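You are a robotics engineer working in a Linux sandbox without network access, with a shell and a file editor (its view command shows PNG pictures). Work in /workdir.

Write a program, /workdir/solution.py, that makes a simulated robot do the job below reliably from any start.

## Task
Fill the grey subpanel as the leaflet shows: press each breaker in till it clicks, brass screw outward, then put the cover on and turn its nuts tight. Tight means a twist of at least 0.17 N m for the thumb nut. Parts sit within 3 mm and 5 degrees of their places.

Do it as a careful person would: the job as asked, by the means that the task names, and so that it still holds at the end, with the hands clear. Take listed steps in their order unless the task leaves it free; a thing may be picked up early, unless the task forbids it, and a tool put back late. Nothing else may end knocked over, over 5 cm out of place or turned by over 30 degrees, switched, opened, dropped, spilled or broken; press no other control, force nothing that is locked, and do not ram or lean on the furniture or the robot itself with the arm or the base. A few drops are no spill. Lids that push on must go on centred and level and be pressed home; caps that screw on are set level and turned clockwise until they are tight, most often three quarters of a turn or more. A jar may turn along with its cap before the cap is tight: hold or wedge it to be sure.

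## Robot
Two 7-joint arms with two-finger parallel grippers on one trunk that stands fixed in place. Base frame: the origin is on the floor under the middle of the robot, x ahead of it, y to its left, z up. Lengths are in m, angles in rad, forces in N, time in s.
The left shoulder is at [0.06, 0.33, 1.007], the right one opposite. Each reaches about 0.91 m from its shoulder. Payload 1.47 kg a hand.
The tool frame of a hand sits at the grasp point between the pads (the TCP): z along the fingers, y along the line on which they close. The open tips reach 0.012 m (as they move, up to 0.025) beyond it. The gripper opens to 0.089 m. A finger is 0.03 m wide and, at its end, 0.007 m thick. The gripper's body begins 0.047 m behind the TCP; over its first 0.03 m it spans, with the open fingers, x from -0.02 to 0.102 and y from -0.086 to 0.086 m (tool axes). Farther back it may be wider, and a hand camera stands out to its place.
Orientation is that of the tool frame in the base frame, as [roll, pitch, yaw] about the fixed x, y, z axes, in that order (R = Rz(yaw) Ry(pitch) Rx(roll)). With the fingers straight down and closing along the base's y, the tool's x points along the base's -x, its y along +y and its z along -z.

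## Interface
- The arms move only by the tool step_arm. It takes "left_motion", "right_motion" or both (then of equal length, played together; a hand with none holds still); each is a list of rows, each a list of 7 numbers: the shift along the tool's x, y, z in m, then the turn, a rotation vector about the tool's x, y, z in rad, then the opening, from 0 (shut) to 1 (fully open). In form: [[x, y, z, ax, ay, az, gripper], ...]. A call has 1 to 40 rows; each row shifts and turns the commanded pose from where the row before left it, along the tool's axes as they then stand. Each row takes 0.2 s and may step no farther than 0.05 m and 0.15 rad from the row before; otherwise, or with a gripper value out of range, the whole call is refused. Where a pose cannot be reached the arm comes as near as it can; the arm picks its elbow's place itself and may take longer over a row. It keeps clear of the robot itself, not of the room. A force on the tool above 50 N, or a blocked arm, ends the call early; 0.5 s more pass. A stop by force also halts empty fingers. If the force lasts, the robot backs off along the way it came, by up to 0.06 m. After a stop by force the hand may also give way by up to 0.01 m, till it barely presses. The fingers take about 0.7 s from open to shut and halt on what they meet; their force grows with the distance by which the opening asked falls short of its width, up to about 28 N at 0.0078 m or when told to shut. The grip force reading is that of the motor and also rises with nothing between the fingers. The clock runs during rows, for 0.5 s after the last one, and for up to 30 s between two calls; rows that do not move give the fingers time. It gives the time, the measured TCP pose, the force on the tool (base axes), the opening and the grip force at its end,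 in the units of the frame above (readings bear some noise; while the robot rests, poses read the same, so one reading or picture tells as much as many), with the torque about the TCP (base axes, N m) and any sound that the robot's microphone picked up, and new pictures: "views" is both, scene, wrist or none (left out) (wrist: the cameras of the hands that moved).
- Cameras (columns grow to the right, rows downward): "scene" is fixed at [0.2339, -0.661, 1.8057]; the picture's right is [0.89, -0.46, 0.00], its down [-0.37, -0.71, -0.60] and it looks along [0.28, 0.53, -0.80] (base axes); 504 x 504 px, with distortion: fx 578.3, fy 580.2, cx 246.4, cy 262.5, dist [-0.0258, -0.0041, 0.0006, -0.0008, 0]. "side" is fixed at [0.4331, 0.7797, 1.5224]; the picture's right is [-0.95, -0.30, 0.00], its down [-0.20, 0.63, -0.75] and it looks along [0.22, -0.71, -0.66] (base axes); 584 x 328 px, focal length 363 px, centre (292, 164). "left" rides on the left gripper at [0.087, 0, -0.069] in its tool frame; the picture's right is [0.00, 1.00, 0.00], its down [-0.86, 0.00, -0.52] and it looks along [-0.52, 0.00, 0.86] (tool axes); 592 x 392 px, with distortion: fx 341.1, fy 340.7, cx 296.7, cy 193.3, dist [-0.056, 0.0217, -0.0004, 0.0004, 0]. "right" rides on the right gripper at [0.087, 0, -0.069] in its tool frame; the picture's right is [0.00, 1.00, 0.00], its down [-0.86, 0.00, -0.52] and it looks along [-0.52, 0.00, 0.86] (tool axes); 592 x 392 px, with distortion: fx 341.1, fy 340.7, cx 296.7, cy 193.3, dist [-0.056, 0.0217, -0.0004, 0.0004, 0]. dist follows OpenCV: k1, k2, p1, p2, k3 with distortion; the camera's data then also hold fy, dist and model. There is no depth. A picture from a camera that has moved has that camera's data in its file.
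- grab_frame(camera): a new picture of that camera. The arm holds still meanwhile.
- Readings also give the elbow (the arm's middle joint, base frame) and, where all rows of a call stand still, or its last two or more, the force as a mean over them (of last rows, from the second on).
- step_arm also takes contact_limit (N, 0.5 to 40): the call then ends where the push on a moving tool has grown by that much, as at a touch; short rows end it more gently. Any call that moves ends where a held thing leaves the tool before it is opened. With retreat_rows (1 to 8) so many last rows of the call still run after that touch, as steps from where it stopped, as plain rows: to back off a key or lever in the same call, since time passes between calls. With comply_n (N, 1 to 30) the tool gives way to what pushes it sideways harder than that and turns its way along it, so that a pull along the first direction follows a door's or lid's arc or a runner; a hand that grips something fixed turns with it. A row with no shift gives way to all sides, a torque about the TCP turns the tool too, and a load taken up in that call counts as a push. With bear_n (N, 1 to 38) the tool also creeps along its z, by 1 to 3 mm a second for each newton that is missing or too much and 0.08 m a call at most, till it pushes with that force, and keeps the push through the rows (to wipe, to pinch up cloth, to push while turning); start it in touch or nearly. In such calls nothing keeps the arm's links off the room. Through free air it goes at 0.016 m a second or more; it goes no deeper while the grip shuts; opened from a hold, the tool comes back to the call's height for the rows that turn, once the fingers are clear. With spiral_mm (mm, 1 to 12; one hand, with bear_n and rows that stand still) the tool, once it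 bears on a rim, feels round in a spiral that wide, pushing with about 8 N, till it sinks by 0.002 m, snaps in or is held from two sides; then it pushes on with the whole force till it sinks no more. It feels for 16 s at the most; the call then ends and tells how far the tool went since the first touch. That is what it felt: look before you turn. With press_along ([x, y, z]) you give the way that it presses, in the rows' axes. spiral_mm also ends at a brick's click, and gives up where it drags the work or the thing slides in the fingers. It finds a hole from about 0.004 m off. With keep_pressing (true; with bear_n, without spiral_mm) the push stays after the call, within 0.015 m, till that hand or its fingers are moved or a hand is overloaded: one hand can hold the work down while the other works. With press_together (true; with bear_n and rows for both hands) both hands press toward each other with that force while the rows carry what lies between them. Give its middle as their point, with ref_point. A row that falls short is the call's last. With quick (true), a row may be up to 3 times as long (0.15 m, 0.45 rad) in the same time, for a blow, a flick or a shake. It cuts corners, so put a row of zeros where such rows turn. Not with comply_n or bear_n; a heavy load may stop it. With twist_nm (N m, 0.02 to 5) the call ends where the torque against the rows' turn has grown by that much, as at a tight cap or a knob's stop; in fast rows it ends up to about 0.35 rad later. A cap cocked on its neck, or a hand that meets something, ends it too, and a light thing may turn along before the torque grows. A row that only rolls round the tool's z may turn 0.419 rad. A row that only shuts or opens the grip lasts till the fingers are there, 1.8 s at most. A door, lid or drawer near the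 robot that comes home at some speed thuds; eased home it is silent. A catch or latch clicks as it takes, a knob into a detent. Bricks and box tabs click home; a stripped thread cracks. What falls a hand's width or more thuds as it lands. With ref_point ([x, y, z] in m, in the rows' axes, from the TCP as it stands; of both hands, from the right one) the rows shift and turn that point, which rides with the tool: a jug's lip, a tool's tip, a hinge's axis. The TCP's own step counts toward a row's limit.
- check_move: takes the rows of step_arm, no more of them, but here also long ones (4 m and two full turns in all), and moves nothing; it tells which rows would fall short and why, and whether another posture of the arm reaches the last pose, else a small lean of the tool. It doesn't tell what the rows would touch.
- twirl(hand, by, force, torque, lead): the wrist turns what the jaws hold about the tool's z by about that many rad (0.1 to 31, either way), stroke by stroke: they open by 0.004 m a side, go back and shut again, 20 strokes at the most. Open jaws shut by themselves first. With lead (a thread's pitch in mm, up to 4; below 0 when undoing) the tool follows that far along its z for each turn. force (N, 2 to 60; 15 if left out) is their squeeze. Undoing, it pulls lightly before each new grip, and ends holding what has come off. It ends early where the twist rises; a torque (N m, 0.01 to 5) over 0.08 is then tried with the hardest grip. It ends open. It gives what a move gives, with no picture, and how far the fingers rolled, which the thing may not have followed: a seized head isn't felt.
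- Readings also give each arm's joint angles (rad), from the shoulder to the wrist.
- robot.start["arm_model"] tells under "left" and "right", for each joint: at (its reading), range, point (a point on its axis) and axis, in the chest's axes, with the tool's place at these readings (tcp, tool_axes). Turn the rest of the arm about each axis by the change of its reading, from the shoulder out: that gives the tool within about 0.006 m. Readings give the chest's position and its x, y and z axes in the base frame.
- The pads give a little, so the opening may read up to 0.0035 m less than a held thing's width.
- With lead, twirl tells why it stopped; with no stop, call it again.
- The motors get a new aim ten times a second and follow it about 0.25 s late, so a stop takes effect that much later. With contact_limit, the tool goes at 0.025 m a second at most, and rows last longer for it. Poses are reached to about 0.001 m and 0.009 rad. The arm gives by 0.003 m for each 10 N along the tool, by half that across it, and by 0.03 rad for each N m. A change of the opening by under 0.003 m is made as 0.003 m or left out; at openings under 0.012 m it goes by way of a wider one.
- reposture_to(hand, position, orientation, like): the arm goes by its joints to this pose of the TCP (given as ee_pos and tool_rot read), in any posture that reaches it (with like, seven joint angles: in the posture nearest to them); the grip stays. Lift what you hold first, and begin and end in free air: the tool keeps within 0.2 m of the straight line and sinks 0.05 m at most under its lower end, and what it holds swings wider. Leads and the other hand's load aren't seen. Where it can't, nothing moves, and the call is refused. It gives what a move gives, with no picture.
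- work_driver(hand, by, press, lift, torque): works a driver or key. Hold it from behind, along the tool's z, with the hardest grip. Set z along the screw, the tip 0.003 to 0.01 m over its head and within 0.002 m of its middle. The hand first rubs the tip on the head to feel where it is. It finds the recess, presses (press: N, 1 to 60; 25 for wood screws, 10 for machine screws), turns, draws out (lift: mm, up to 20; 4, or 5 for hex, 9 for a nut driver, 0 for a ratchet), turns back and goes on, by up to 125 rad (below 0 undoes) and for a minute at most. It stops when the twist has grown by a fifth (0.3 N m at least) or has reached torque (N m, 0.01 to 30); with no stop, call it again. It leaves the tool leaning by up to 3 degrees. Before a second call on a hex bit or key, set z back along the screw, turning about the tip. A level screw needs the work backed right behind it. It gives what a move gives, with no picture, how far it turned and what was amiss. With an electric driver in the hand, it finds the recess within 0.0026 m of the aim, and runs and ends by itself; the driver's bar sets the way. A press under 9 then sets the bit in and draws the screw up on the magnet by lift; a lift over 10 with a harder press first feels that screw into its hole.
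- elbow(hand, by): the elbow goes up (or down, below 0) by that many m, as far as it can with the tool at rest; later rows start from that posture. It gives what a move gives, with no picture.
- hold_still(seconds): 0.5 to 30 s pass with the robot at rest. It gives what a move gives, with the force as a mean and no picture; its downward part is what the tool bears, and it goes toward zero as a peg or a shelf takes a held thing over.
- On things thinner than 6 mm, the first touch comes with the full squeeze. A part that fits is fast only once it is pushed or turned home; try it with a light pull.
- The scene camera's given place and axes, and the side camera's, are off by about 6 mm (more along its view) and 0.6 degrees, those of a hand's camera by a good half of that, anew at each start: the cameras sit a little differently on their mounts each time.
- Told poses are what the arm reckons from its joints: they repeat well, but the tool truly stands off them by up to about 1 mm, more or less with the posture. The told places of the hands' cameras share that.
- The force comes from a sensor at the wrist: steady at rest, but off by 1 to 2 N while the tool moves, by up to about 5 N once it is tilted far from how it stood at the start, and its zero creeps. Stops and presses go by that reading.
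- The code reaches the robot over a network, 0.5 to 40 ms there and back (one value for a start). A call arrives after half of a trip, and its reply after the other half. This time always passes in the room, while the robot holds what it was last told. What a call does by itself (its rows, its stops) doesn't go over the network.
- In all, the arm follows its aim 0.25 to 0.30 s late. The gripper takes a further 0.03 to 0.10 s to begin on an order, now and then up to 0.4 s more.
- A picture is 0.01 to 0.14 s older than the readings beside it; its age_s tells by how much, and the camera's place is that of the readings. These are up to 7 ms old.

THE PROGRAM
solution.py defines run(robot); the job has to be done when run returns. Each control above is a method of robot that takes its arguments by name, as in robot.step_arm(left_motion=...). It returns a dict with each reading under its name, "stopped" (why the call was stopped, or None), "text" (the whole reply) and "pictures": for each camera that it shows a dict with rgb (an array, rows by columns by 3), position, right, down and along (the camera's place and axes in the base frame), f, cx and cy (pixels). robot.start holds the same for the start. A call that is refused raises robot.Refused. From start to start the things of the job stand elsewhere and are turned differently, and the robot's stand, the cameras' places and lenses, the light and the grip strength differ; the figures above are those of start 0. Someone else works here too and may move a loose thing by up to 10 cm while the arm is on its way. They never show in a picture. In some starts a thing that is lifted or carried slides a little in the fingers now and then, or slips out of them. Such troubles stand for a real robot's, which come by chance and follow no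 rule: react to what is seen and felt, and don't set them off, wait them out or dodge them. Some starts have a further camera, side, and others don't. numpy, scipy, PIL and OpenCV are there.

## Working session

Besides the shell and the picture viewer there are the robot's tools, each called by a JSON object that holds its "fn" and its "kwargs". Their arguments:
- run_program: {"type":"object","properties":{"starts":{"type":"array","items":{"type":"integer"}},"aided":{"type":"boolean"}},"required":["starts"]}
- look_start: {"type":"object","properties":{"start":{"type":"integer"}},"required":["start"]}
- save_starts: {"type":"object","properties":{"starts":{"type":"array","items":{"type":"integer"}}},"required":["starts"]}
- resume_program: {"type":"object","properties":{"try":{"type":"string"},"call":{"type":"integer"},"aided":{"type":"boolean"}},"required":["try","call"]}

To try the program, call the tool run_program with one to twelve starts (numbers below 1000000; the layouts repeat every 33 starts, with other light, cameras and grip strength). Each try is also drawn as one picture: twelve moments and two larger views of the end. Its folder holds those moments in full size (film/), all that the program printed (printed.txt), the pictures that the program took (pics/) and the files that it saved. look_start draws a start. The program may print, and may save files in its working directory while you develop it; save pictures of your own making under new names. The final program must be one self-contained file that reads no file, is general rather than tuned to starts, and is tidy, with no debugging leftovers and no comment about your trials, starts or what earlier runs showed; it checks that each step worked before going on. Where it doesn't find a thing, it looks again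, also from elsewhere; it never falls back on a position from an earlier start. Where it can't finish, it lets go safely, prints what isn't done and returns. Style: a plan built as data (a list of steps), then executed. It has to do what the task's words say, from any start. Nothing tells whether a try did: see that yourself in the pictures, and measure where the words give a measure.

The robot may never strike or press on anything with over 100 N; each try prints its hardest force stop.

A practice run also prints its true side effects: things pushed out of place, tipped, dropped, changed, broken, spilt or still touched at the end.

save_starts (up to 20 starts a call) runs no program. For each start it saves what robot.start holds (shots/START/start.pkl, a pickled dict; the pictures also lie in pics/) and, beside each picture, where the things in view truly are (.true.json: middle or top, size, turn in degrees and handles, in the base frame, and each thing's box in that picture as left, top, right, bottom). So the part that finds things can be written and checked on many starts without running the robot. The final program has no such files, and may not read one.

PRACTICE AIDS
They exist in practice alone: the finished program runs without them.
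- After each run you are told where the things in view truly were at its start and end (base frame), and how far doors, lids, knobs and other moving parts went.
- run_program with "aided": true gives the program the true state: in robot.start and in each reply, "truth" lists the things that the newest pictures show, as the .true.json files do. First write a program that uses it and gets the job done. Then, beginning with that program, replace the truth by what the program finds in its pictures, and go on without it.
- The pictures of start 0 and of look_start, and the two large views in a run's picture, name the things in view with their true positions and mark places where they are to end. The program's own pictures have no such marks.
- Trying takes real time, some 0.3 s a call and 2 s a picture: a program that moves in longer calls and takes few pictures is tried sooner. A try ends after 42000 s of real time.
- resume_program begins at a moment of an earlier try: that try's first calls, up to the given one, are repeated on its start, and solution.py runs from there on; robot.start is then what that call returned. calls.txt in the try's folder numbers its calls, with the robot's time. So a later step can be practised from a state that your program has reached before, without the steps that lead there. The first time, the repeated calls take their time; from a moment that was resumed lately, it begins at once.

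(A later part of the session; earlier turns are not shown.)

```bash
cd /workdir && cat src/f_job*
```

```text
# ---------------------------------------------------------------- the job

ATTEMPTS = 12
SNUG, TIGHT, TIGHT_ENOUGH = 0.12, 0.26, 0.19   # N m
HARDEST_PRESS = 45   # N
NEAR, FAR = -1, 1

# Views as x, y to the arm's side, turn and lean; and as turn and lean about one point.
OVERVIEW = [(0.65, 0.44, 0, 31), (0.83, 0.36, 0, 40), (0.71, 0.28, 0, 40), (0.56, 0.28, 0, 31),
            (0.56, 0.20, 15, 31), (0.77, 0.16, 0, 40), (0.63, 0.07, 5, 31)]
ROUND_PANEL = [(-32, 31), (-67, 28), (0, 46), (48, 33), (0, 14)]
ROUND_THING = [(-65, 8), (0, 48), (60, 8)]


@dataclass(frozen=True)
class Fit:
    """How a kind goes onto its seat. Heights are above the seat."""
    gates: tuple     # heights at which it is lined up anew
    within: float    # how exactly
    home: float      # a touch below this height means that it is on
    drop: float      # the fingers may let go this high where they have no room
    push: float      # N
    pace: float      # the length of a row on the way down
    groping: tuple   # how far it is moved aside, along x and y, after a snag


FITS = {kind: Fit((0.054, 0.014), 0.45 * MM, 0.003, 0.027, 4, 0.005, (1.3 * MM, 0.7 * MM)) for kind in POLES}
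FITS.update(cover=Fit((0.022,), 0.6 * MM, 0.002, 0, 7, 0.004, (0.9 * MM, 0.9 * MM)),
            nut=Fit((0.016,), 0.4 * MM, 0.014, 0, 2, 0.001, (1.1 * MM, 1.1 * MM)))
GROPING = np.array([(0, 0), (0, 0), (1, 0), (-1, 0), (0, 1), (0, -1), (1, 1), (-1, -1), (1, -1), (-1, 1), (2, 0), (-2, 0)])


@dataclass(frozen=True, eq=False)
class Step:
    words: str
    action: str
    kind: str = None
    seat: np.ndarray = None   # in the panel's frame


def breaker_step(kind, row, slot):
    """Slots count from the cable gland's end; a two-pole breaker also takes the next one."""
    seat = shift(row * 39.3 * MM, (5 - slot - POLES[kind] / 2) * PITCH * MM, 11.3 * MM) @ spin(Z, 90 - 90 * row)
    return Step(f"press the {kind} breaker into slot {slot} of the {'far' if row == FAR else 'near'} row",
                "fit_breaker", kind, seat)


LEAFLET = [("main", NEAR, 1),
           ("double", FAR, 3), ("double", FAR, 7),
           ("red", FAR, 2), ("red", FAR, 6), ("red", NEAR, 4), ("red", NEAR, 3),
           ("blue", FAR, 1), ("blue", NEAR, 7), ("blue", NEAR, 5), ("blue", NEAR, 8),
           ("white", FAR, 5), ("white", NEAR, 6)]

PLAN = [Step("find the panel", "find_panel"),
        Step("find the parts", "find_parts"),
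        *(breaker_step(*entry) for entry in LEAFLET),
        Step("put the cover on", "fit_cover", "cover", shift(0, 0, RIM * MM)),
        *(Step(f"turn nut {k + 1} tight", "fit_nut", "nut", shift((stud + (RIM + COVER_THICK) * Z) * MM))
          for k, stud in enumerate(STUDS))]


class Job:
    def __init__(self, robot):
        self.scene = Scene(Counter(step.kind for step in PLAN if step.kind))
        self.arms = left, right = [Arm(robot, name, self.scene) for name in ("left", "right")]
        left.partner, right.partner = right, left
        self.planner = Planner(self.scene, self.arms)
        self.views, self.focus, self.attempt = [], None, 0

    def carry_out(self, step):
        """Try a step until it has worked. Tells whether it has."""
        for self.attempt in range(ATTEMPTS):
            self.planner.doubt = 0.7 * max(0, self.attempt - 1)
            try:
                if self.attempt and step.kind:
                    self.recover()
                getattr(self, step.action)(step)
                return True
            except Setback as setback:
                print(f"{step.words}: {setback}")
        return False

    def finish(self):
        """Set down whatever is still held and take the hands clear."""
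        for action, arm in itertools.product((self.empty, self.empty, Arm.stand_by), self.arms):
            try:
                action(arm)
            except Setback as setback:
                print(f"clearing up: {setback}")

    def handy(self, point):
        """The arms, the one that is handier for a point first."""
        return sorted(self.arms, key=lambda arm: norm(arm.shoulder - point) + 0.05 * arm.parked)

    # Looking

    def elsewhere(self, spread):
        """An offset that makes each new attempt look from somewhere else."""
        return self.planner.chance.uniform(-1, 1, np.shape(spread)) * spread * (self.attempt > 1)

    def overview(self, arm):
        return [arm.look_at(np.array([x, y * arm.side, self.scene.level]) + self.elsewhere([0.04, 0.06, 0]),
                            turn + self.elsewhere(30), lean, 0.35) for x, y, turn, lean in OVERVIEW]

    def look_round(self, arm, point, angles, distance):
        return [arm.look_at(point, turn + self.elsewhere(15), lean, distance) for turn, lean in angles]

    def find_panel(self, step):
        self.views = []
        for arm in self.arms:
            arm.mount[:] = np.eye(4)
            views = self.overview(arm)
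            if arm is self.arms[0]:
                self.scene.find_panel(views)
            self.views += views
            views = views[-2:] + self.look_round(arm, self.scene.panel.pose[:3, 3], ROUND_PANEL, 0.25)
            self.scene.calibrate(views)
            arm.centre_on_pads(views)

    def find_parts(self, step):
        if self.attempt:
            self.views = [view for arm in self.arms for view in self.overview(arm)]
        self.scene.discover(self.views, BENCH, thorough=self.attempt > 2)
        if self.scene.missing():
            raise Setback(f"not yet seen: {dict(self.scene.missing())}")
        self.planner.note_worktop()
        self.scene.furnish()

    def examine(self, point, distance, radius):
        views = self.look_round(self.handy(point)[0], point, ROUND_THING, distance)
        self.scene.review(views)
        self.scene.discover(views, BENCH[norm(BENCH - point[:2], axis=1) < radius], thorough=True)

    def recover(self):
        """Empty the hands and see how things now lie: where the setback was, and if need be everywhere."""
        for arm in self.arms:
            self.empty(arm)
        known = list(self.scene.things)
        if self.focus is not None:
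            self.examine(self.focus, 0.26, 0.15)
        if self.scene.missing() or self.attempt % 3 == 0:
            views = [view for arm in sorted(self.arms, key=lambda arm: arm.parked) for view in self.overview(arm)]
            self.scene.review(views)
            self.scene.discover(views, BENCH, thorough=True)
        for thing in self.scene.loose():
            if thing not in known and thing in self.scene.things and thing.kind != "cover":
                self.scene.forget(thing)
                self.examine(thing.centre, 0.19, 0.025)

    # Carrying

    def seat(self, step):
        return self.scene.panel.pose @ step.seat

    def seated(self, step, distance, degrees):
        """The loose thing of a step's kind that sits on its seat, if any."""
        for thing in self.scene.loose(step.kind):
            miss = offset(thing.pose, self.seat(step), thing.shape.centre)
            if thing.shape.round:
                miss[2:] = max(0, -miss[2] - (STUD_TOP - RIM - COVER_THICK) * MM), np.radians(tilt(thing.pose)), 0, 0
            if norm(miss[:3]) < distance and norm(miss[3:]) < np.radians(degrees):
                return thing
        return None

    def pick(self, hop):
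        arm, thing, hold = hop.arm, hop.thing, hop.grasp["hold"].copy()
        self.focus = thing.centre
        planned = {other: other.pose for other in self.scene.loose() if norm(other.centre - thing.centre) < 0.1}
        goal = thing.pose @ hold
        height = (arm.aloft(goal) - goal)[2, 3]
        arm.travel(drawn_back(goal, height), hop.grasp["opening"])
        if height > 0.07 and arm.touch(drawn_back(goal, 0.06), 6):
            raise Setback("the hand met something")
        view = arm.look()
        if evidence(thing, [view], self.scene.others(thing))[2] > 0.1 and not self.scene.follow(thing, [view]):
            self.scene.forget(thing)
        self.scene.review([view])
        if any(other not in self.scene.things or norm(place(pose, other.shape.centre) - other.centre) > 0.005
               or (not other.shape.round and not close(pose, other.pose, 0.01, 5)) for other, pose in planned.items()):
            raise Setback("things do not lie as they did")
        if thing.shape.round:
            thing.pose = shift(thing.centre - place(planned[thing], thing.shape.centre)) @ planned[thing]
        goal = thing.pose @ hold
        arm.settle(drawn_back(goal, (arm.pose - goal)[2, 3]), 0.8 * MM)
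        if arm.touch(goal, 4):
            if (arm.pose - goal)[2, 3] > 0.003:
                raise Setback("the fingers met something")
            arm.move(drawn_back(arm.pose, 1.5 * MM))
        else:
            arm.settle(goal, 0.6 * MM)
        arm.grip(0)
        if not -0.004 < arm.width - hop.grasp["width"] < 0.002:
            self.scene.forget(thing)
            raise Setback(f"the fingers did not close on the {thing.kind}")
        error = offset(UPRIGHT, inv(goal) @ arm.pose) * [1, 0, 1, 0, 1, 0]
        arm.take(thing, hold @ nudge(UPRIGHT, error, np.zeros(3)))
        if arm.move(up(arm.aim, 0.03), step=0.008):
            raise Setback(f"the {thing.kind} did not come up")

    def carry_inward(self, arm):
        """A nut that falls from high up rolls far. So it goes low to the panel's side, away from the bench's edge."""
        front = self.scene.panel.pose[0, 3] - PANEL_HALF[0]
        x, y, _ = arm.load.centre
        aside = self.scene.panel.pose[1, 3] + arm.side * (PANEL_HALF[1] + 0.09) - y
        corner, end = (shift(ahead, aside, 0) @ arm.aim for ahead in (min(0, front - 0.045 - x), front + 0.04 - x))
        poses = np.array(arm.line(arm.aim, corner, 0.03) + arm.line(corner, end, 0.03))
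        room = self.scene.terrain(arm.load).room(shift(0.004, 0, 0) @ poses, arm.width)
        if x < front and room.min() > 0.004 and np.isfinite(arm.strain(poses)).all():
            arm.follow(poses)

    def inspect(self, arm):
        """Take a picture and see in it how the load now sits between the fingers."""
        view = arm.look()
        self.scene.follow_held(arm.load, view)
        arm.hold = inv(arm.load.pose) @ arm.pose
        return view

    def let_go(self, arm):
        """Open only a crack at first, so that the pads guide a thing that has some way to fall."""
        thing, width = arm.release(), arm.width
        for gap in (LET_GO / 4, LET_GO):
            arm.grip(width + gap)
        arm.move(drawn_back(arm.aim, (arm.aloft(arm.aim) - arm.aim)[2, 3]))
        return thing

    def set_down(self, arm, goal):
        self.focus = place(goal, arm.load.shape.centre)
        arm.travel(goal @ arm.hold)
        self.scene.review([self.inspect(arm)])
        arm.settle(arm.aloft(goal @ arm.hold), MM)
        if arm.touch(up(goal @ arm.hold, -0.006), 3 + 4 * (arm.load.kind == "cover")):
            if (arm.load.pose - goal)[2, 3] > 0.03:
                raise Setback(f"something is in the way of the {arm.load.kind}")
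        thing = self.let_go(arm)
        thing.pose = goal
        view = arm.look()
        if not self.scene.follow(thing, [view]) or evidence(thing, [view], self.scene.others(thing))[0] < SURE - 0.05:
            self.scene.forget(thing)
            raise Setback(f"the {thing.kind} did not stay where it was put")

    def empty(self, arm):
        """Set down what a hand holds, or note where it was lost; or free what the fingers have only shut on."""
        if arm.load:
            arm.load_width = None
            arm.grip(0)
            arm.load_width = arm.width
        if arm.load and arm.width > 0.003:
            self.set_down(arm, self.planner.resting_place(arm))
        elif arm.load:
            thing = arm.release()
            self.focus = np.r_[thing.centre[:2], self.scene.level + 0.03]
            self.scene.forget(thing)
        elif arm.opening == 0 and arm.width > 0.003:
            arm.grip(arm.width + LET_GO)

    def drag(self, thing):
        """Draw a thing along under the shut finger tips."""
        arm, tool, way = self.planner.drag(thing)
        self.focus = thing.centre + way / 2
        arm.travel(tool, 0)
        self.scene.forget(thing)
        if arm.touch(up(tool, -0.008), 3) and (arm.pose - tool)[2, 3] < 0.008:
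            arm.move(up(arm.pose, -0.002))
            arm.touch(shift(way) @ arm.aim, 12)

    def fetch(self, step):
        """Get a thing for a step into a hand that can take it to its seat. Gives the arm and that seat."""
        for _ in range(8):
            strays = [thing for thing in self.scene.loose() if self.scene.over_panel(thing.centre)]
            things = strays[:1] or self.scene.loose(step.kind)
            if not things:
                raise Setback(f"no {step.kind} is to be seen")
            seats = alike(things[0], self.seat(step), 15) if things[0].kind == step.kind else []
            hop = self.planner.next_hop(things, seats, FITS[step.kind].drop)
            if not hop:
                self.drag(things[0])
                raise Setback(f"the {things[0].kind} had to be drawn clear")
            seat = inv(self.scene.panel.pose) @ hop.goal
            self.pick(hop)
            if hop.thing.shape.round:
                self.carry_inward(hop.arm)
            if hop.final:
                return hop.arm, seat
            self.set_down(hop.arm, hop.goal)
        raise Setback(f"the {step.kind} will not come to hand")

    def caught(self, arm):
        """Whether the load resists a small push to either side, as a nut does once it is over its stud."""
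        start, pushes = arm.aim, []
        for side in (-1, 1):
            arm.follow([start @ shift(0, side * 0.003, 0)], still=2)
            pushes.append(arm.force @ start[:3, 1])
        arm.follow([start], still=1)
        return pushes[0] - pushes[1] > 3

    def lower(self, arm, seat):
        """Bring the load down onto a seat of the panel, lining it up at each gate and after each snag."""
        thing, fit, snags = arm.load, FITS[arm.load.kind], 0
        self.focus = place(self.scene.panel.pose @ seat, thing.shape.centre)
        arm.travel(self.scene.panel.pose @ seat @ arm.hold)
        for _ in range(2 * len(GROPING)):
            self.scene.sight_panel(self.inspect(arm))
            goal = self.scene.panel.pose @ shift(*GROPING[snags] * fit.groping, 0) @ seat
            if thing.shape.round:
                goal = goal @ spin(Z, np.degrees(offset(goal, thing.pose)[5]))
            goal = goal @ arm.hold
            height = (arm.pose - goal)[2, 3]
            floor = MARGIN - self.scene.terrain(thing).room(goal[None], arm.width + LET_GO)[0]
            if floor > max(fit.drop + 0.006, fit.home):
                raise Setback(f"the fingers have no room to put the {thing.kind} down")
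            arm.settle(up(goal, height), fit.within, place(inv(arm.hold), thing.shape.corners))
            lowest = floor if floor > fit.home else -0.006
            if height < lowest + 0.003:
                return
            gate = max((gate for gate in fit.gates if floor + 0.004 < gate < height - 0.004), default=lowest)
            touched = arm.touch(up(goal, gate), fit.push, fit.pace)
            if thing.shape.round:
                if touched and self.caught(arm):
                    return
            elif (arm.pose - goal)[2, 3] < max(fit.home, floor + (0.002 if touched else -0.004)):
                return
            if touched or gate < 0:
                snags += 1
                if snags == len(GROPING):
                    break
                arm.move(up(arm.pose, max(0.005, fit.home - (arm.pose - goal)[2, 3])))
        raise Setback(f"the {thing.kind} does not go down onto its seat")

    def bring(self, step, distance, degrees):
        """See to it that a thing sits on a step's seat, and give that thing."""
        if not self.seated(step, distance, degrees):
            arm, seat = self.fetch(step)
            self.lower(arm, seat)
            thing = self.let_go(arm)
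            thing.pose = up(self.seat(step), 0.0065 * thing.shape.round)
            view = arm.look()
            self.scene.sight_panel(view)
            there = self.scene.follow(thing, [view], FLAT if thing.shape.round else FREE)
            if not there or not self.seated(step, distance, degrees):
                self.scene.forget(thing)
                raise Setback(f"the {thing.kind} does not sit on its seat")
        return self.seated(step, distance, degrees)

    def feel_for(self, step, thing):
        """Touch a seated thing's top with shut fingers. Gives the arm, and by how much the top is too high."""
        thing.pose = self.seat(step)
        arm, hold = self.planner.pressing(thing, self.handy(thing.centre))
        arm.travel(self.seat(step) @ hold, 0)
        self.scene.sight_panel(arm.look())
        goal = self.seat(step) @ hold
        arm.move(up(goal, 0.014))
        arm.settle(up(goal, 0.014), 0.7 * MM)
        arm.touch(up(goal, -0.008), 3)
        return arm, (arm.pose - goal)[2, 3]

    # The steps

    def fit_breaker(self, step):
        thing = self.bring(step, 0.003, 3.5)
        arm, proud = self.feel_for(step, thing)
        if abs(proud) > 0.004:
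            self.scene.forget(thing)
            raise Setback("the fingers did not find the breaker where it should be")
        if not self.press(arm):
            self.scene.forget(thing)
            raise Setback("the breaker did not click")
        thing.pose, thing.fitted = up(self.seat(step), -1.1 * MM), True

    def press(self, arm):
        """Push down by steps, giving way to the side. Tells whether there was a snap."""
        start, rest, arm.sounds = arm.aim, arm.force, []
        outward = (start[:3, 3] - arm.shoulder) * [1, 1, 0]
        for deeper in [0.005] * 7 + [0.003]:
            push = arm.force - rest
            if "snap" in " ".join(arm.sounds) or push[2] > HARDEST_PRESS - 5:
                break
            if arm.follow([shift(push * [0.0002, 0.0002, 0] - deeper * (Z + 0.2 * outward / norm(outward))) @ arm.aim]):
                break
        arm.move(up(start, 0.01), step=0.01)
        return "snap" in " ".join(arm.sounds)

    def fit_cover(self, step):
        cover = self.bring(step, 0.002, 1)
        cover.pose, cover.fitted = self.seat(step), True

    def fit_nut(self, step):
        middle = place(self.scene.panel.pose, RIM * MM * Z)
        self.scene.sight_cover(self.handy(middle)[0].look_at(middle, 0, GAZE_LEAN, 0.26))
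        nut = self.bring(step, 0.003, 15)
        self.screw_down(step, nut)
        if abs(self.feel_for(step, nut)[1]) > 0.003:
            self.scene.forget(nut)
            raise Setback("the nut is not down on the cover")
        nut.pose, nut.fitted = self.seat(step), True

    def screw_down(self, step, nut):
        """Turn a nut clockwise, stroke by stroke: briskly until it is snug, then by feel until twice found tight."""
        arm, hold, sweep = self.planner.strokes(nut, self.seat(step))
        arm.travel(self.seat(step) @ spin(Z, sweep[len(sweep) // 2]) @ hold, NUT_OPENING)
        self.scene.sight_panel(arm.look())
        seat = up(self.seat(step), MM)

        def arc(first, last, degrees, sink=0):
            parts = np.linspace(0, 1, int(abs(last - first) / degrees) + 2)
            return [up(seat, -sink * part) @ spin(Z, first + part * (last - first)) @ hold for part in parts]

        start = seat @ spin(Z, sweep[0]) @ hold
        arm.travel(start)
        if arm.touch(start, 5):
            raise Setback("the fingers met something")
        snug, tight = False, 0
        for _ in range(4 + int(10 * 360 / (sweep[0] - sweep[-1]))):
            arm.settle(start, 0.8 * MM)
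            rest = arm.twist(seat[:3, 3])
            arm.grip(0)
            if abs(arm.width - 0.021) > 0.003:
                self.scene.forget(nut)
                raise Setback("the nut is not between the fingers")
            if snug:
                twist = self.wrench(arm, arc(sweep[0], sweep[-1], 4)[1:16], seat[:3, 3], rest)
                snug, tight = twist > SNUG, tight + (twist > TIGHT_ENOUGH)
            else:
                snug = arm.follow(arc(sweep[0], sweep[-1], 8.4, 0.0015)[1:], twist_nm=SNUG)
                arm.grip(NUT_OPENING)
            if tight == 2:
                return
            reached = min(sweep, key=lambda turn: norm(offset(arm.pose, seat @ spin(Z, turn) @ hold)[3:]))
            arm.follow(arc(reached, sweep[0], 22), still=1, quick=True)
        self.scene.forget(nut)
        raise Setback("the nut does not come tight")

    @staticmethod
    def wrench(arm, poses, axis, rest):
        """Turn on by small steps until the nut is tight, and let go. Gives the greatest twist, less the sensor's drift."""
        twists = [0]
        for pose in poses:
            if max(twists) < TIGHT and not arm.follow([pose], still=1):
                twists.append(arm.twist(axis) - rest)
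        arm.grip(NUT_OPENING)
        return max(twists - np.linspace(0, arm.twist(axis) - rest, len(twists)))


def run(robot):
    job = Job(robot)
    undone = list(itertools.dropwhile(job.carry_out, PLAN))
    job.finish()
    print("Not done: " + "; ".join(step.words for step in undone) if undone else "The subpanel is filled and closed.")
```

```bash
cd /workdir && cat src/c_scene*; cat dev/log.py dev/restore.py dev/x2.py; cat tmp/ed.py tmp/lg.sh tmp/lh.sh
```

```text
# ---------------------------------------------------------------- what is where

BENCH_HEIGHT = 0.74
BENCH = grid(np.arange(0.48, 0.97, 0.006), np.arange(-0.53, 0.53, 0.006))

# The share of a thing's edges that the pictures must confirm.
SURE, FOUND, FOLLOWED = 0.7, 0.6, 0.5


class Setback(Exception):
    """Something went wrong in a way that a new look and a new attempt may put right."""


class Scene:
    """The panel and the parts, as far as the pictures have shown them."""

    def __init__(self, stock):
        self.stock, self.things, self.lost = stock, [], {}
        self.level = BENCH_HEIGHT
        self.panel, self.rest, self.datums = None, None, {}
        self.chance = np.random.default_rng(0)

    def others(self, thing):
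        return [other for other in self.things if other is not thing]

    def loose(self, kind=None):
        return [thing for thing in self.things if not (thing.fitted or thing.held) and kind in (None, thing.kind)]

    def missing(self):
        return self.stock - Counter(thing.kind for thing in self.things)

    def forget(self, thing):
        if thing in self.things:
            self.things.remove(thing)
            self.lost[thing.kind] = thing

    def over_panel(self, points):
        return (np.abs(place(inv(self.panel.pose), points)[..., :2]) < PANEL_HALF).all(-1)

    def furnish(self):
        """Add what only stands in the way."""
        self.rest = Thing("rest", self.loose("cover")[0].pose, fitted=True)
        self.things += [self.rest, Thing("stand", shift(self.panel.pose[:3, 3]), fitted=True)]

    def terrain(self, without=None, tipping=UPRIGHT):
        return Terrain(self.level, self.others(without), tipping)

    # The panel

    def find_panel(self, views):
        """Search the bench for the panel, then make sure that it is not whole slots off."""
        spots = np.c_[BENCH, np.full(len(BENCH), self.level)][::5]
        rough = search("panel", *lying("panel", [UPRIGHT], spots, views), views, LEVEL, keep=15)
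        if not rough:
            raise Setback("the panel is not to be seen")
        poses = np.array([rough[0].pose @ shift(0, slots * PITCH * MM, 0) @ spin(Z, turn)
                          for slots, turn in grid(np.arange(-5, 6), (0, 180))])
        found = search("panel", poses[:, :3, :3], place(poses, SHAPES["panel"].centre[None])[:, 0], views, LEVEL)
        self.panel = best_of(found[:4] + rough[:1], views, (), LEVEL)
        self.panel.fitted = True
        self.things, self.datums = [self.panel], {}

    def calibrate(self, views):
        """Fit one camera's mount and the panel together. The panel then gives the bench's height."""
        refine(self.panel, views, give=LEVEL, reaches=(14, 12, 10, 8, 7, 6, 5, 4, 3, 2, 1.5), mounts=[views[0].mount])
        if not self.datums:
            twin = Thing("panel", self.panel.pose @ spin(Z, 180))
            self.panel.pose = best_of([self.panel, twin], views, (), LEVEL).pose
        if evidence(self.panel, views)[0] < 0.74:
            raise Setback("the pictures of the panel do not agree")
        self.datums[views[0].camera] = self.panel.pose
        self.level = np.mean([datum[2, 3] for datum in self.datums.values()])

    def sight_panel(self, view):
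        """Take the panel and what is fitted to it as this view shows them, which cancels the arm's own error."""
        back = self.datums[view.camera] @ inv(self.panel.pose)
        riders = [thing for thing in self.things if thing.fitted and thing.kind in self.stock]
        for thing in (self.panel, *riders):
            thing.pose = back @ thing.pose
        refine(self.panel, [view], self.things, FIXED, reaches=(5, 3.5, 2.5, 1.5), riders=riders)

    def sight_cover(self, view):
        """See where the cover lies within its play on the studs."""
        cover = next(thing for thing in self.things if thing.kind == "cover")
        seat, cover.fitted = inv(self.panel.pose) @ cover.pose, False
        self.sight_panel(view)
        cover.pose, cover.fitted = self.panel.pose @ seat, True
        refine(cover, [view], self.things, FLAT * [1, 1, 0.1, 0.1, 0.1, 1], reaches=(3, 2, 1.5))

    # Known things

    def follow(self, thing, views, give=FLAT):
        """Fit a thing anew near where it was. Tells whether it is still there."""
        others = self.others(thing)
        best = fit_near(thing, views, others, give)
        there = trust(best, views, others) > FOLLOWED and not crowded(best, others)
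        if there:
            thing.pose = best.pose
        return there

    def follow_held(self, thing, view):
        """A held thing sits as it did, give or take a little, unless the picture clearly says that it slid."""
        others, axes = self.others(thing), (view.tool @ spin(Y, -GAZE_LEAN))[:3, :3]
        refine(thing, [view], others, HELD, axes)
        if thing.shape.round:
            return
        slid = fit_near(thing, [view], others, SLIDING, axes)
        gain = fit_score(slid, [view], others) - fit_score(thing, [view], others)
        if gain > 8 and trust(slid, [view], others) > FOLLOWED and not crowded(slid, others):
            thing.pose = slid.pose

    def review(self, views):
        """Bring the loose things in view up to date, and forget those that are gone."""
        for thing in self.loose():
            edges, _, seen = evidence(thing, views, self.others(thing))
            if seen > 0.2 and edges < SURE and not self.follow(thing, views) and edges < FOLLOWED:
                self.forget(thing)

    # Missing things

    def discover(self, views, spots, thorough):
        """Look for the missing things over these spots: upright, and if thorough then in any pose."""
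        ways = [self.standing, self.toppled, self.where_lost, self.tumbled] if thorough else [self.standing]
        for kind in self.missing():
            wanted = 0
            while self.missing()[kind] not in (0, wanted):
                wanted = self.missing()[kind]
                guesses = [guess for way in ways for guess in self.guesses(kind, views, *way(kind, spots, views))]
                for _, guess, least in sorted(guesses, key=lambda guess: -guess[0]):
                    if self.missing()[kind] and self.credible(guess, views, least):
                        self.things.append(guess)

    def guesses(self, kind, views, turns, centres, give):
        """The best poses near these, either way round, each with its score and the trust that it needs.

        One that lies flat is likelier than one that leans. The panel's ribs and the label's lettering mimic
        the edges of parts, so those places are searched apart.
        """
        free = ~inside(centres, [thing for thing in self.things if thing.shape.radius < 0.1], 3 * MM)
        zones = np.select([self.over_label(centres), self.over_panel(centres)], [1, 2])
        for zone in (free & (zones == k) for k in range(3)):
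            for guess in search(kind, turns[zone], centres[zone], views, give)[:4 * self.missing()[kind] + 2]:
                if crowded(guess, self.things):
                    continue
                turn = spin(X, 180) if guess.shape.round else spin(Z, 180)
                twin = Thing(kind, guess.pose @ shift(guess.shape.centre) @ turn @ shift(-guess.shape.centre))
                best = best_of([guess, twin], views, self.things, give)
                least = SURE if give is FREE or self.over_label(best.centre[None])[0] else FOUND
                yield fit_score(best, views, self.things) * (0.85 if give is FREE else 1), best, least

    def over_label(self, points):
        within = np.zeros(len(points), bool)
        for cover in (thing for thing in self.things if thing.kind == "cover"):
            local = place(inv(cover.pose), points)[:, :2] / MM
            within |= ((local > LABEL.min(0)[:2] - 14) & (local < LABEL.max(0)[:2] + 14)).all(1)
        return within

    def credible(self, thing, views, least):
        """Whether more pictures than one bear a thing out, and it neither floats nor lies within another."""
        if crowded(thing, self.things) or trust(thing, views, self.things) < least:
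            return False
        trusts = [trust(thing, [view], self.things) for view in views]
        points = thing.points
        gap = (points[:, 2] - self.terrain().height(points, 4)).min() - (BATTENS + 0.006) * (thing.kind == "cover")
        sunk = inside(points, self.things, -3 * MM) | (points[:, 2] < self.level - 3 * MM)
        return np.sort(trusts)[-min(2, np.count_nonzero(trusts))] > FOLLOWED and gap < 0.004 and sunk.mean() < 0.03

    def ground(self, spots):
        """The spots, each at the height of the bench or of the big thing there."""
        return np.c_[spots, Terrain(self.level, [t for t in self.things if t.shape.radius > 0.1]).height(spots, 2)]

    def standing(self, kind, spots, views):
        spots = self.ground(spots)
        if kind == "cover":
            return *lying(kind, [UPRIGHT], spots[::5] + BATTENS * Z, views), LEVEL
        if kind == "nut":
            studs = [place(self.panel.pose, (STUDS + (RIM + COVER_THICK + z) * Z) * MM) for z in (0, 3, 6)]
            spots = np.vstack([spots, *studs])
        return *lying(kind, [UPRIGHT], spots, views), FLAT

    def toppled(self, kind, spots, views):
        return *lying(kind, TOPPLED[kind], self.ground(spots), views), FLAT

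    def where_lost(self, kind, spots, views):
        if kind not in self.lost:
            return *NOWHERE, FREE
        spread = np.repeat([0.01 + 0.25 * SHAPES[kind].radius, 0.35], 3)
        return *around(self.lost[kind], spread, count=30000), FREE

    def tumbled(self, kind, spots, views):
        if kind == "cover":
            return *NOWHERE, FREE
        shape = SHAPES[kind]
        heights = np.arange(0.008, 0.14, 0.006)
        centres = np.c_[np.repeat(spots, len(heights), 0), np.tile(heights + self.level, len(spots))]
        centres = centres[centres[:, 2] < self.terrain().height(centres, int(shape.radius / MM)) + shape.radius]
        centres = centres[colour_votes(kind, centres, views) > 0]
        centres = centres[~inside(centres, self.things, 0.2 * shape.radius)]
        centres = centres[np.argsort(-colour_votes(kind, centres, views))[:1500]]
        if not len(centres):
            return *NOWHERE, FREE
        count = 20000 if shape.round else 250000
        turns = Rotation.random(count, random_state=self.chance).as_matrix()
        return turns, centres[(len(centres) * self.chance.random(count) ** 2).astype(int)], FREE


def trust(thing, views, others):
    edges, colours, seen = evidence(thing, views, others)
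    return min(edges, colours + 0.25) if seen > 0.1 else 0


def inside(points, things, margin=2 * MM):
    within = np.zeros(len(points), bool)
    for thing in things:
        near = norm(points - thing.centre, axis=1) < thing.shape.radius
        within[near] |= thing.depth(points[near]) > -margin
    return within


def crowded(thing, others):
    return inside(thing.centre[None], [other for other in others if other.kind != "panel"])[0]




# ======== development logging (not part of the program)
import pickle, sys, os, time, traceback
np.set_printoptions(precision=1, suppress=True, linewidth=200)
U = np.array([1000, 1000, 1000, 57.3, 57.3, 57.3])
D = dict(clock=0, n=0, truth=None, t0=time.time(), calls=0, job=None)
def L(*a): print('%5.0f c%d' % (D['clock'], D['calls']), *a)
def wrap(cls, name):
    def deco(f):
        old = getattr(cls, name); setattr(cls, name, lambda self, *a, **k: f(old, self, *a, **k))
    return deco
class Spy:
    def __init__(s, r): s.r = r; s.start = r.start; s.Refused = r.Refused
    def __getattr__(s, n):
        def call(**k):
            D['calls'] += 1; prev = D.get('prev', s.start)
            try: o = getattr(s.r, n)(**k)
            except s.r.Refused as e: L('   REFUSED', n, str(e)[:200]); raise
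            D['clock'] = o.get('clock', D['clock']); D['truth'] = o.get('truth', D['truth']); D['last'] = o
            if n == 'check_move' and 'short' in o['text'] and any('short' in q for q in o): L('   check', o['text'][:170])
            if n == 'reposture_to': L('   REPOSTURE', o.get('stopped'), k['hand'], np.degrees(prev[k['hand'] + '_joint angles']).round(), '>', np.degrees(o[k['hand'] + '_joint angles']).round())
            if 'clock' in o and n != 'check_move': D['prev'] = o
            if o.get('heard') or (o.get('stopped') and not k.get('contact_limit') and not k.get('twist_nm')) or 'left the' in str(o.get('stopped')): L('   !', o.get('heard') or '', str(o.get('stopped') or '')[:110])
            return o
        return call
def vs_truth(t):
    c = [u for u in D['truth'] or [] if t.kind in u['name']]
    if not c: return ''
    u = min(c, key=lambda u: norm(u['centre'] - t.centre)); return 'truth%s tilt %s' % ((u['centre'] - t.centre) * 1000, u['tilt'])
@wrap(Arm, 'look')
def _(old, a):
    before = a.pose; v = old(a); D['n'] += 1; D.setdefault('drift', []).append(norm((a.pose - before)[:3, 3]) * 1000); p = dict(D['last']['pictures'][a.name]); cv2.imwrite('v%03d.png' % D['n'], np.asarray(p.pop('rgb'))[..., ::-1])
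    p.update(tool=a.pose, width=a.width, truth=D['last'].get('truth'), mount=a.mount.copy(), camera=a.name, datums=a.scene.datums, level=a.scene.level, hold=a.hold, calls=D['calls'], things=[(t.kind, t.pose, t.fitted, t.held) for t in a.scene.things])
    pickle.dump(p, open('v%03d.pkl' % D['n'], 'wb')); return v
@wrap(Job, 'carry_out')
def _(old, j, step):
    L('STEP', step.words, 'real %.0f' % (time.time() - D['t0'])); D['step'] = step
    pickle.dump(dict(index=PLAN.index(step), things=[(t.kind, t.pose, t.fitted) for t in j.scene.things], datums=j.scene.datums, level=j.scene.level, mounts=[a.mount for a in j.arms], worktop=j.planner.worktop, middles=[a.middle for a in j.arms]), open('state%d.pkl' % D['calls'], 'wb'))
    return old(j, step)
@wrap(Job, 'recover')
def _(old, j):
    L(' RECOVER', j.attempt, 'v%d' % D['n']); old(j); L(' recovered; missing', dict(j.scene.missing()))
@wrap(Scene, 'calibrate')
def _(old, s, views):
    try: old(s, views)
    finally: L(' calib', offset(np.eye(4), s.panel.pose) * U, offset(np.eye(4), views[0].mount) * U, '%.2f' % evidence(s.panel, views)[0])
@wrap(Scene, 'credible')
def _(old, s, t, views, least):
    r = old(s, t, views, least)
    if r and D['step'].kind: L('  v%d found' % D['n'], t.kind, t.centre * 1000, 'tilt %.0f trust %.2f/%.1f' % (tilt(t.pose), trust(t, views, s.things), least), vs_truth(t), 'real %.0f' % (time.time() - D['t0']))
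    return r
@wrap(Arm, 'centre_on_pads')
def _(old, a, v): old(a, v); L(' middle %.2f' % (a.middle[1, 3] * 1000))
@wrap(Scene, 'sight_cover')
def _(old, s, v):
    old(s, v); c = [t for t in s.things if t.kind == 'cover'][0]; L('  cover at', offset(np.eye(4), inv(s.panel.pose) @ c.pose) * U, 'e%.2f' % evidence(c, [v], s.others(c))[0])
@wrap(Scene, 'follow_held')
def _(old, s, t, v):
    p = t.pose; old(s, t, v); d = offset(p, t.pose, t.shape.centre) * U
    L('  v%d' % D['n'], 'SLID' if norm(d) > 2.5 else 'held', t.kind, d, 'e%.2f c%.2f s%.2f' % evidence(t, [v], s.others(t)), 'tilt %.1f' % tilt(t.pose), vs_truth(t))
@wrap(Job, 'caught')
def _(old, j, a):
    D['F'] = []; r = old(j, a); L('  caught', r, D.pop('F')); return r
@wrap(Job, 'feel_for')
def _(old, j, *a): r = old(j, *a); L('  felt', r[0].name, '%.1f' % (r[1] * 1000)); return r
@wrap(Arm, 'twist')
def _(old, a, p): r = old(a, p); L('   twist %.3f' % r, 'F', a.force, 'g', D['last'][a.name + '_grasp_force'], 'turn %.0f' % a.winding(a.pose)[1]); return r
_w = Job.wrench
def _ww(*a): r = _w(*a); L('  wrench %.2f' % r); return r
Job.wrench = staticmethod(_ww)
@wrap(Scene, 'forget')
def _(old, s, t): L('  forget', t.kind, t.centre * 1000, vs_truth(t)); old(s, t)
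@wrap(Scene, 'follow')
def _(old, s, t, views, give=FLAT):
    p = t.pose; r = old(s, t, views, give); name = {id(FLAT): 'flat', id(FREE): 'free', id(LEVEL): 'level'}.get(id(give), 'other')
    x = ''
    if D['step'].kind and norm(t.pose[:3, 3] - (s.panel.pose @ D['step'].seat)[:3, 3]) < .015: x = 'seat%s' % (offset(np.eye(4), inv(s.panel.pose @ D['step'].seat) @ t.pose) * U)
    L('  v%d follow' % D['n'], name, t.kind, 'ok' if r else 'FAILED', offset(p, t.pose, t.shape.centre) * U, 'e%.2f c%.2f s%.2f' % evidence(t, views, s.others(t)), x, vs_truth(t)); return r
@wrap(Scene, 'sight_panel')
def _(old, s, v):
    old(s, v); L('  v%d panel' % D['n'], offset(s.datums[v.camera], s.panel.pose) * U, 'e%.2f' % evidence(s.panel, [v], s.things)[0])
@wrap(Job, 'pick')
def _(old, j, h):
    T = h.thing.pose @ h.grasp['hold']; G = h.goal @ h.grasp['hold']
    L(' HOP', h.thing.kind, h.thing.centre * 1000, 'tilt %.0f' % tilt(h.thing.pose), h.arm.name, 'final' if h.final else 'stage %s tilt %.0f' % (h.goal[:2, 3] * 1000, tilt(h.goal)), 'c%.1f w%.0f/%.0f lean %.0f>%.0f wind %.0f>%.0f slack %.0f>%.0f' % (h.cost, h.grasp['width'] * 1e3, h.grasp['opening'] * 1e3, 180 - tilt(T), 180 - tilt(G), h.arm.winding(T)[1], h.arm.winding(G)[1], h.arm.slack(T) * 1e3, h.arm.slack(G) * 1e3))
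    old(j, h)
@wrap(Arm, 'touch')
def _(old, a, goal, *k):
    r = old(a, goal, *k); x = ''
    if a.load and D['step'].kind: x = 'seat%s' % (offset(np.eye(4), inv(a.scene.panel.pose @ D['step'].seat) @ a.load.pose) * U)
    L('  touch', 'HIT' if r else 'free', (a.pose - goal)[:3, 3] * 1000, 'F', a.force, x, 'q', a.joints.round().astype(int)); return r
@wrap(Job, 'let_go')
def _(old, j, a):
    L('  let go seat', offset(np.eye(4), inv(a.scene.panel.pose @ D['step'].seat) @ a.load.pose) * U, 'F', a.force); return old(j, a)
@wrap(Arm, 'read')
def _(old, a, o):
    if 'snap' in str(o.get('heard')): L('  snap after F', a.force, 'now', np.array(o[a.name + '_wrist_force']))
    if 'torque grew' in str(o.get('stopped')): L('   twist stop', o['stopped'][:20])
    old(a, o)
    if 'F' in D: D['F'].append(round(float(a.force @ a.pose[:3, 1]), 1))
def run(robot):
    sys.stdout = open('log.txt', 'w', buffering=1)
    try:
        job = Job(Spy(robot)); D['job'] = job; plan = globals().get('prepare', lambda j: PLAN)(job)
        undone = list(itertools.dropwhile(job.carry_out, plan)); job.finish()
        L('END', [s.words for s in undone][:1], len(undone), 'drift', np.percentile(D['drift'], [50, 90, 100]), 'real %.0f' % (time.time() - D['t0']), 'cpu %.0f' % time.process_time(), 'rss', __import__('resource').getrusage(0).ru_maxrss // 1024)
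    except Exception:
        traceback.print_exc(file=sys.stdout); undone = ['crash']
    sys.stdout = sys.__stdout__; print('undone', len(undone))
@wrap(Planner, 'drag')
def _(old, p, t):
    a, tool, way = old(p, t); L(' DRAG', t.kind, t.centre * 1000, 'tilt %.0f' % tilt(t.pose), a.name, 'by', way * 1000, 'lean %.0f wind %.0f slack %.0f' % (180 - tilt(tool), a.winding(tool)[1], a.slack(tool) * 1e3), vs_truth(t)); return a, tool, way
@wrap(Job, 'find_parts')
def _(old, j, step):
    try: old(j, step)
    finally: L(' parts', dict(j.scene.missing()), [(t.kind, vs_truth(t)) for t in j.scene.loose()][:0], 'level %.1f' % (j.scene.level * 1000))
def restore(j, run, state, view=None):
    d = '/workdir/runs/%s/' % run; p = pickle.load(open(d + 'state%d.pkl' % state, 'rb')); s = j.scene
    things = p['things'] if view is None else pickle.load(open(d + 'v%03d.pkl' % view, 'rb'))['things']
    s.things = [Thing(*t[:3]) for t in things]; s.panel = s.things[0]; s.datums = p['datums']; s.level = p['level']
    for a, m in zip(j.arms, p['mounts']): a.mount[:] = m
    for a, m in zip(j.arms, p.get('middles', [np.eye(4)] * 2)): a.middle = m; a.pose = a.aim = a.pose @ m
    j.planner.worktop = p['worktop']
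    if 'battens' in p:
        j.planner.worktop = ConvexHull(p['worktop'].points).equations
        s.things += [Thing('rest', p['battens'], True), Thing('stand', shift(s.panel.pose[:3, 3]), True)]
    s.rest = [t for t in s.things if t.kind == 'rest'][0]
    D['calls'] = state; D['n'] = 500
    return p['index']
def prepare(j):
    i = restore(j, '020_start202', 838)
    a = j.arms[1]; m = shift(0, -0.3 * MM, 0); a.middle = m; a.pose = a.aim = a.pose @ m
    return PLAN[i:]
def sub(f, a, b, n=1):
    s=open('/workdir/src/'+f).read(); assert s.count(a)==n, (f,a,s.count(a)); open('/workdir/src/'+f,'w').write(s.replace(a,b))
#!/bin/bash
# brief log
grep -vE "follow (flat|free|level) [a-z]+ ok|  v[0-9]+ (panel|held)|touch free|touch HIT|let go|   twist|  felt|snap|cover at" "$1" | cut -c1-${2:-190}
#!/bin/bash
tmp/lg.sh $1 ${2:-150} | grep -vE "REPOSTURE|calib|middle|caught True|wrench" | awk '/STEP|HOP/{a[n++%3]=$0; next} {for(i=(n>1?n-1:0);i<n;i++) print a[i%3]; n=0; print}' | sed 's/press the //; s/; the commanded pose is now the measured one//'
```

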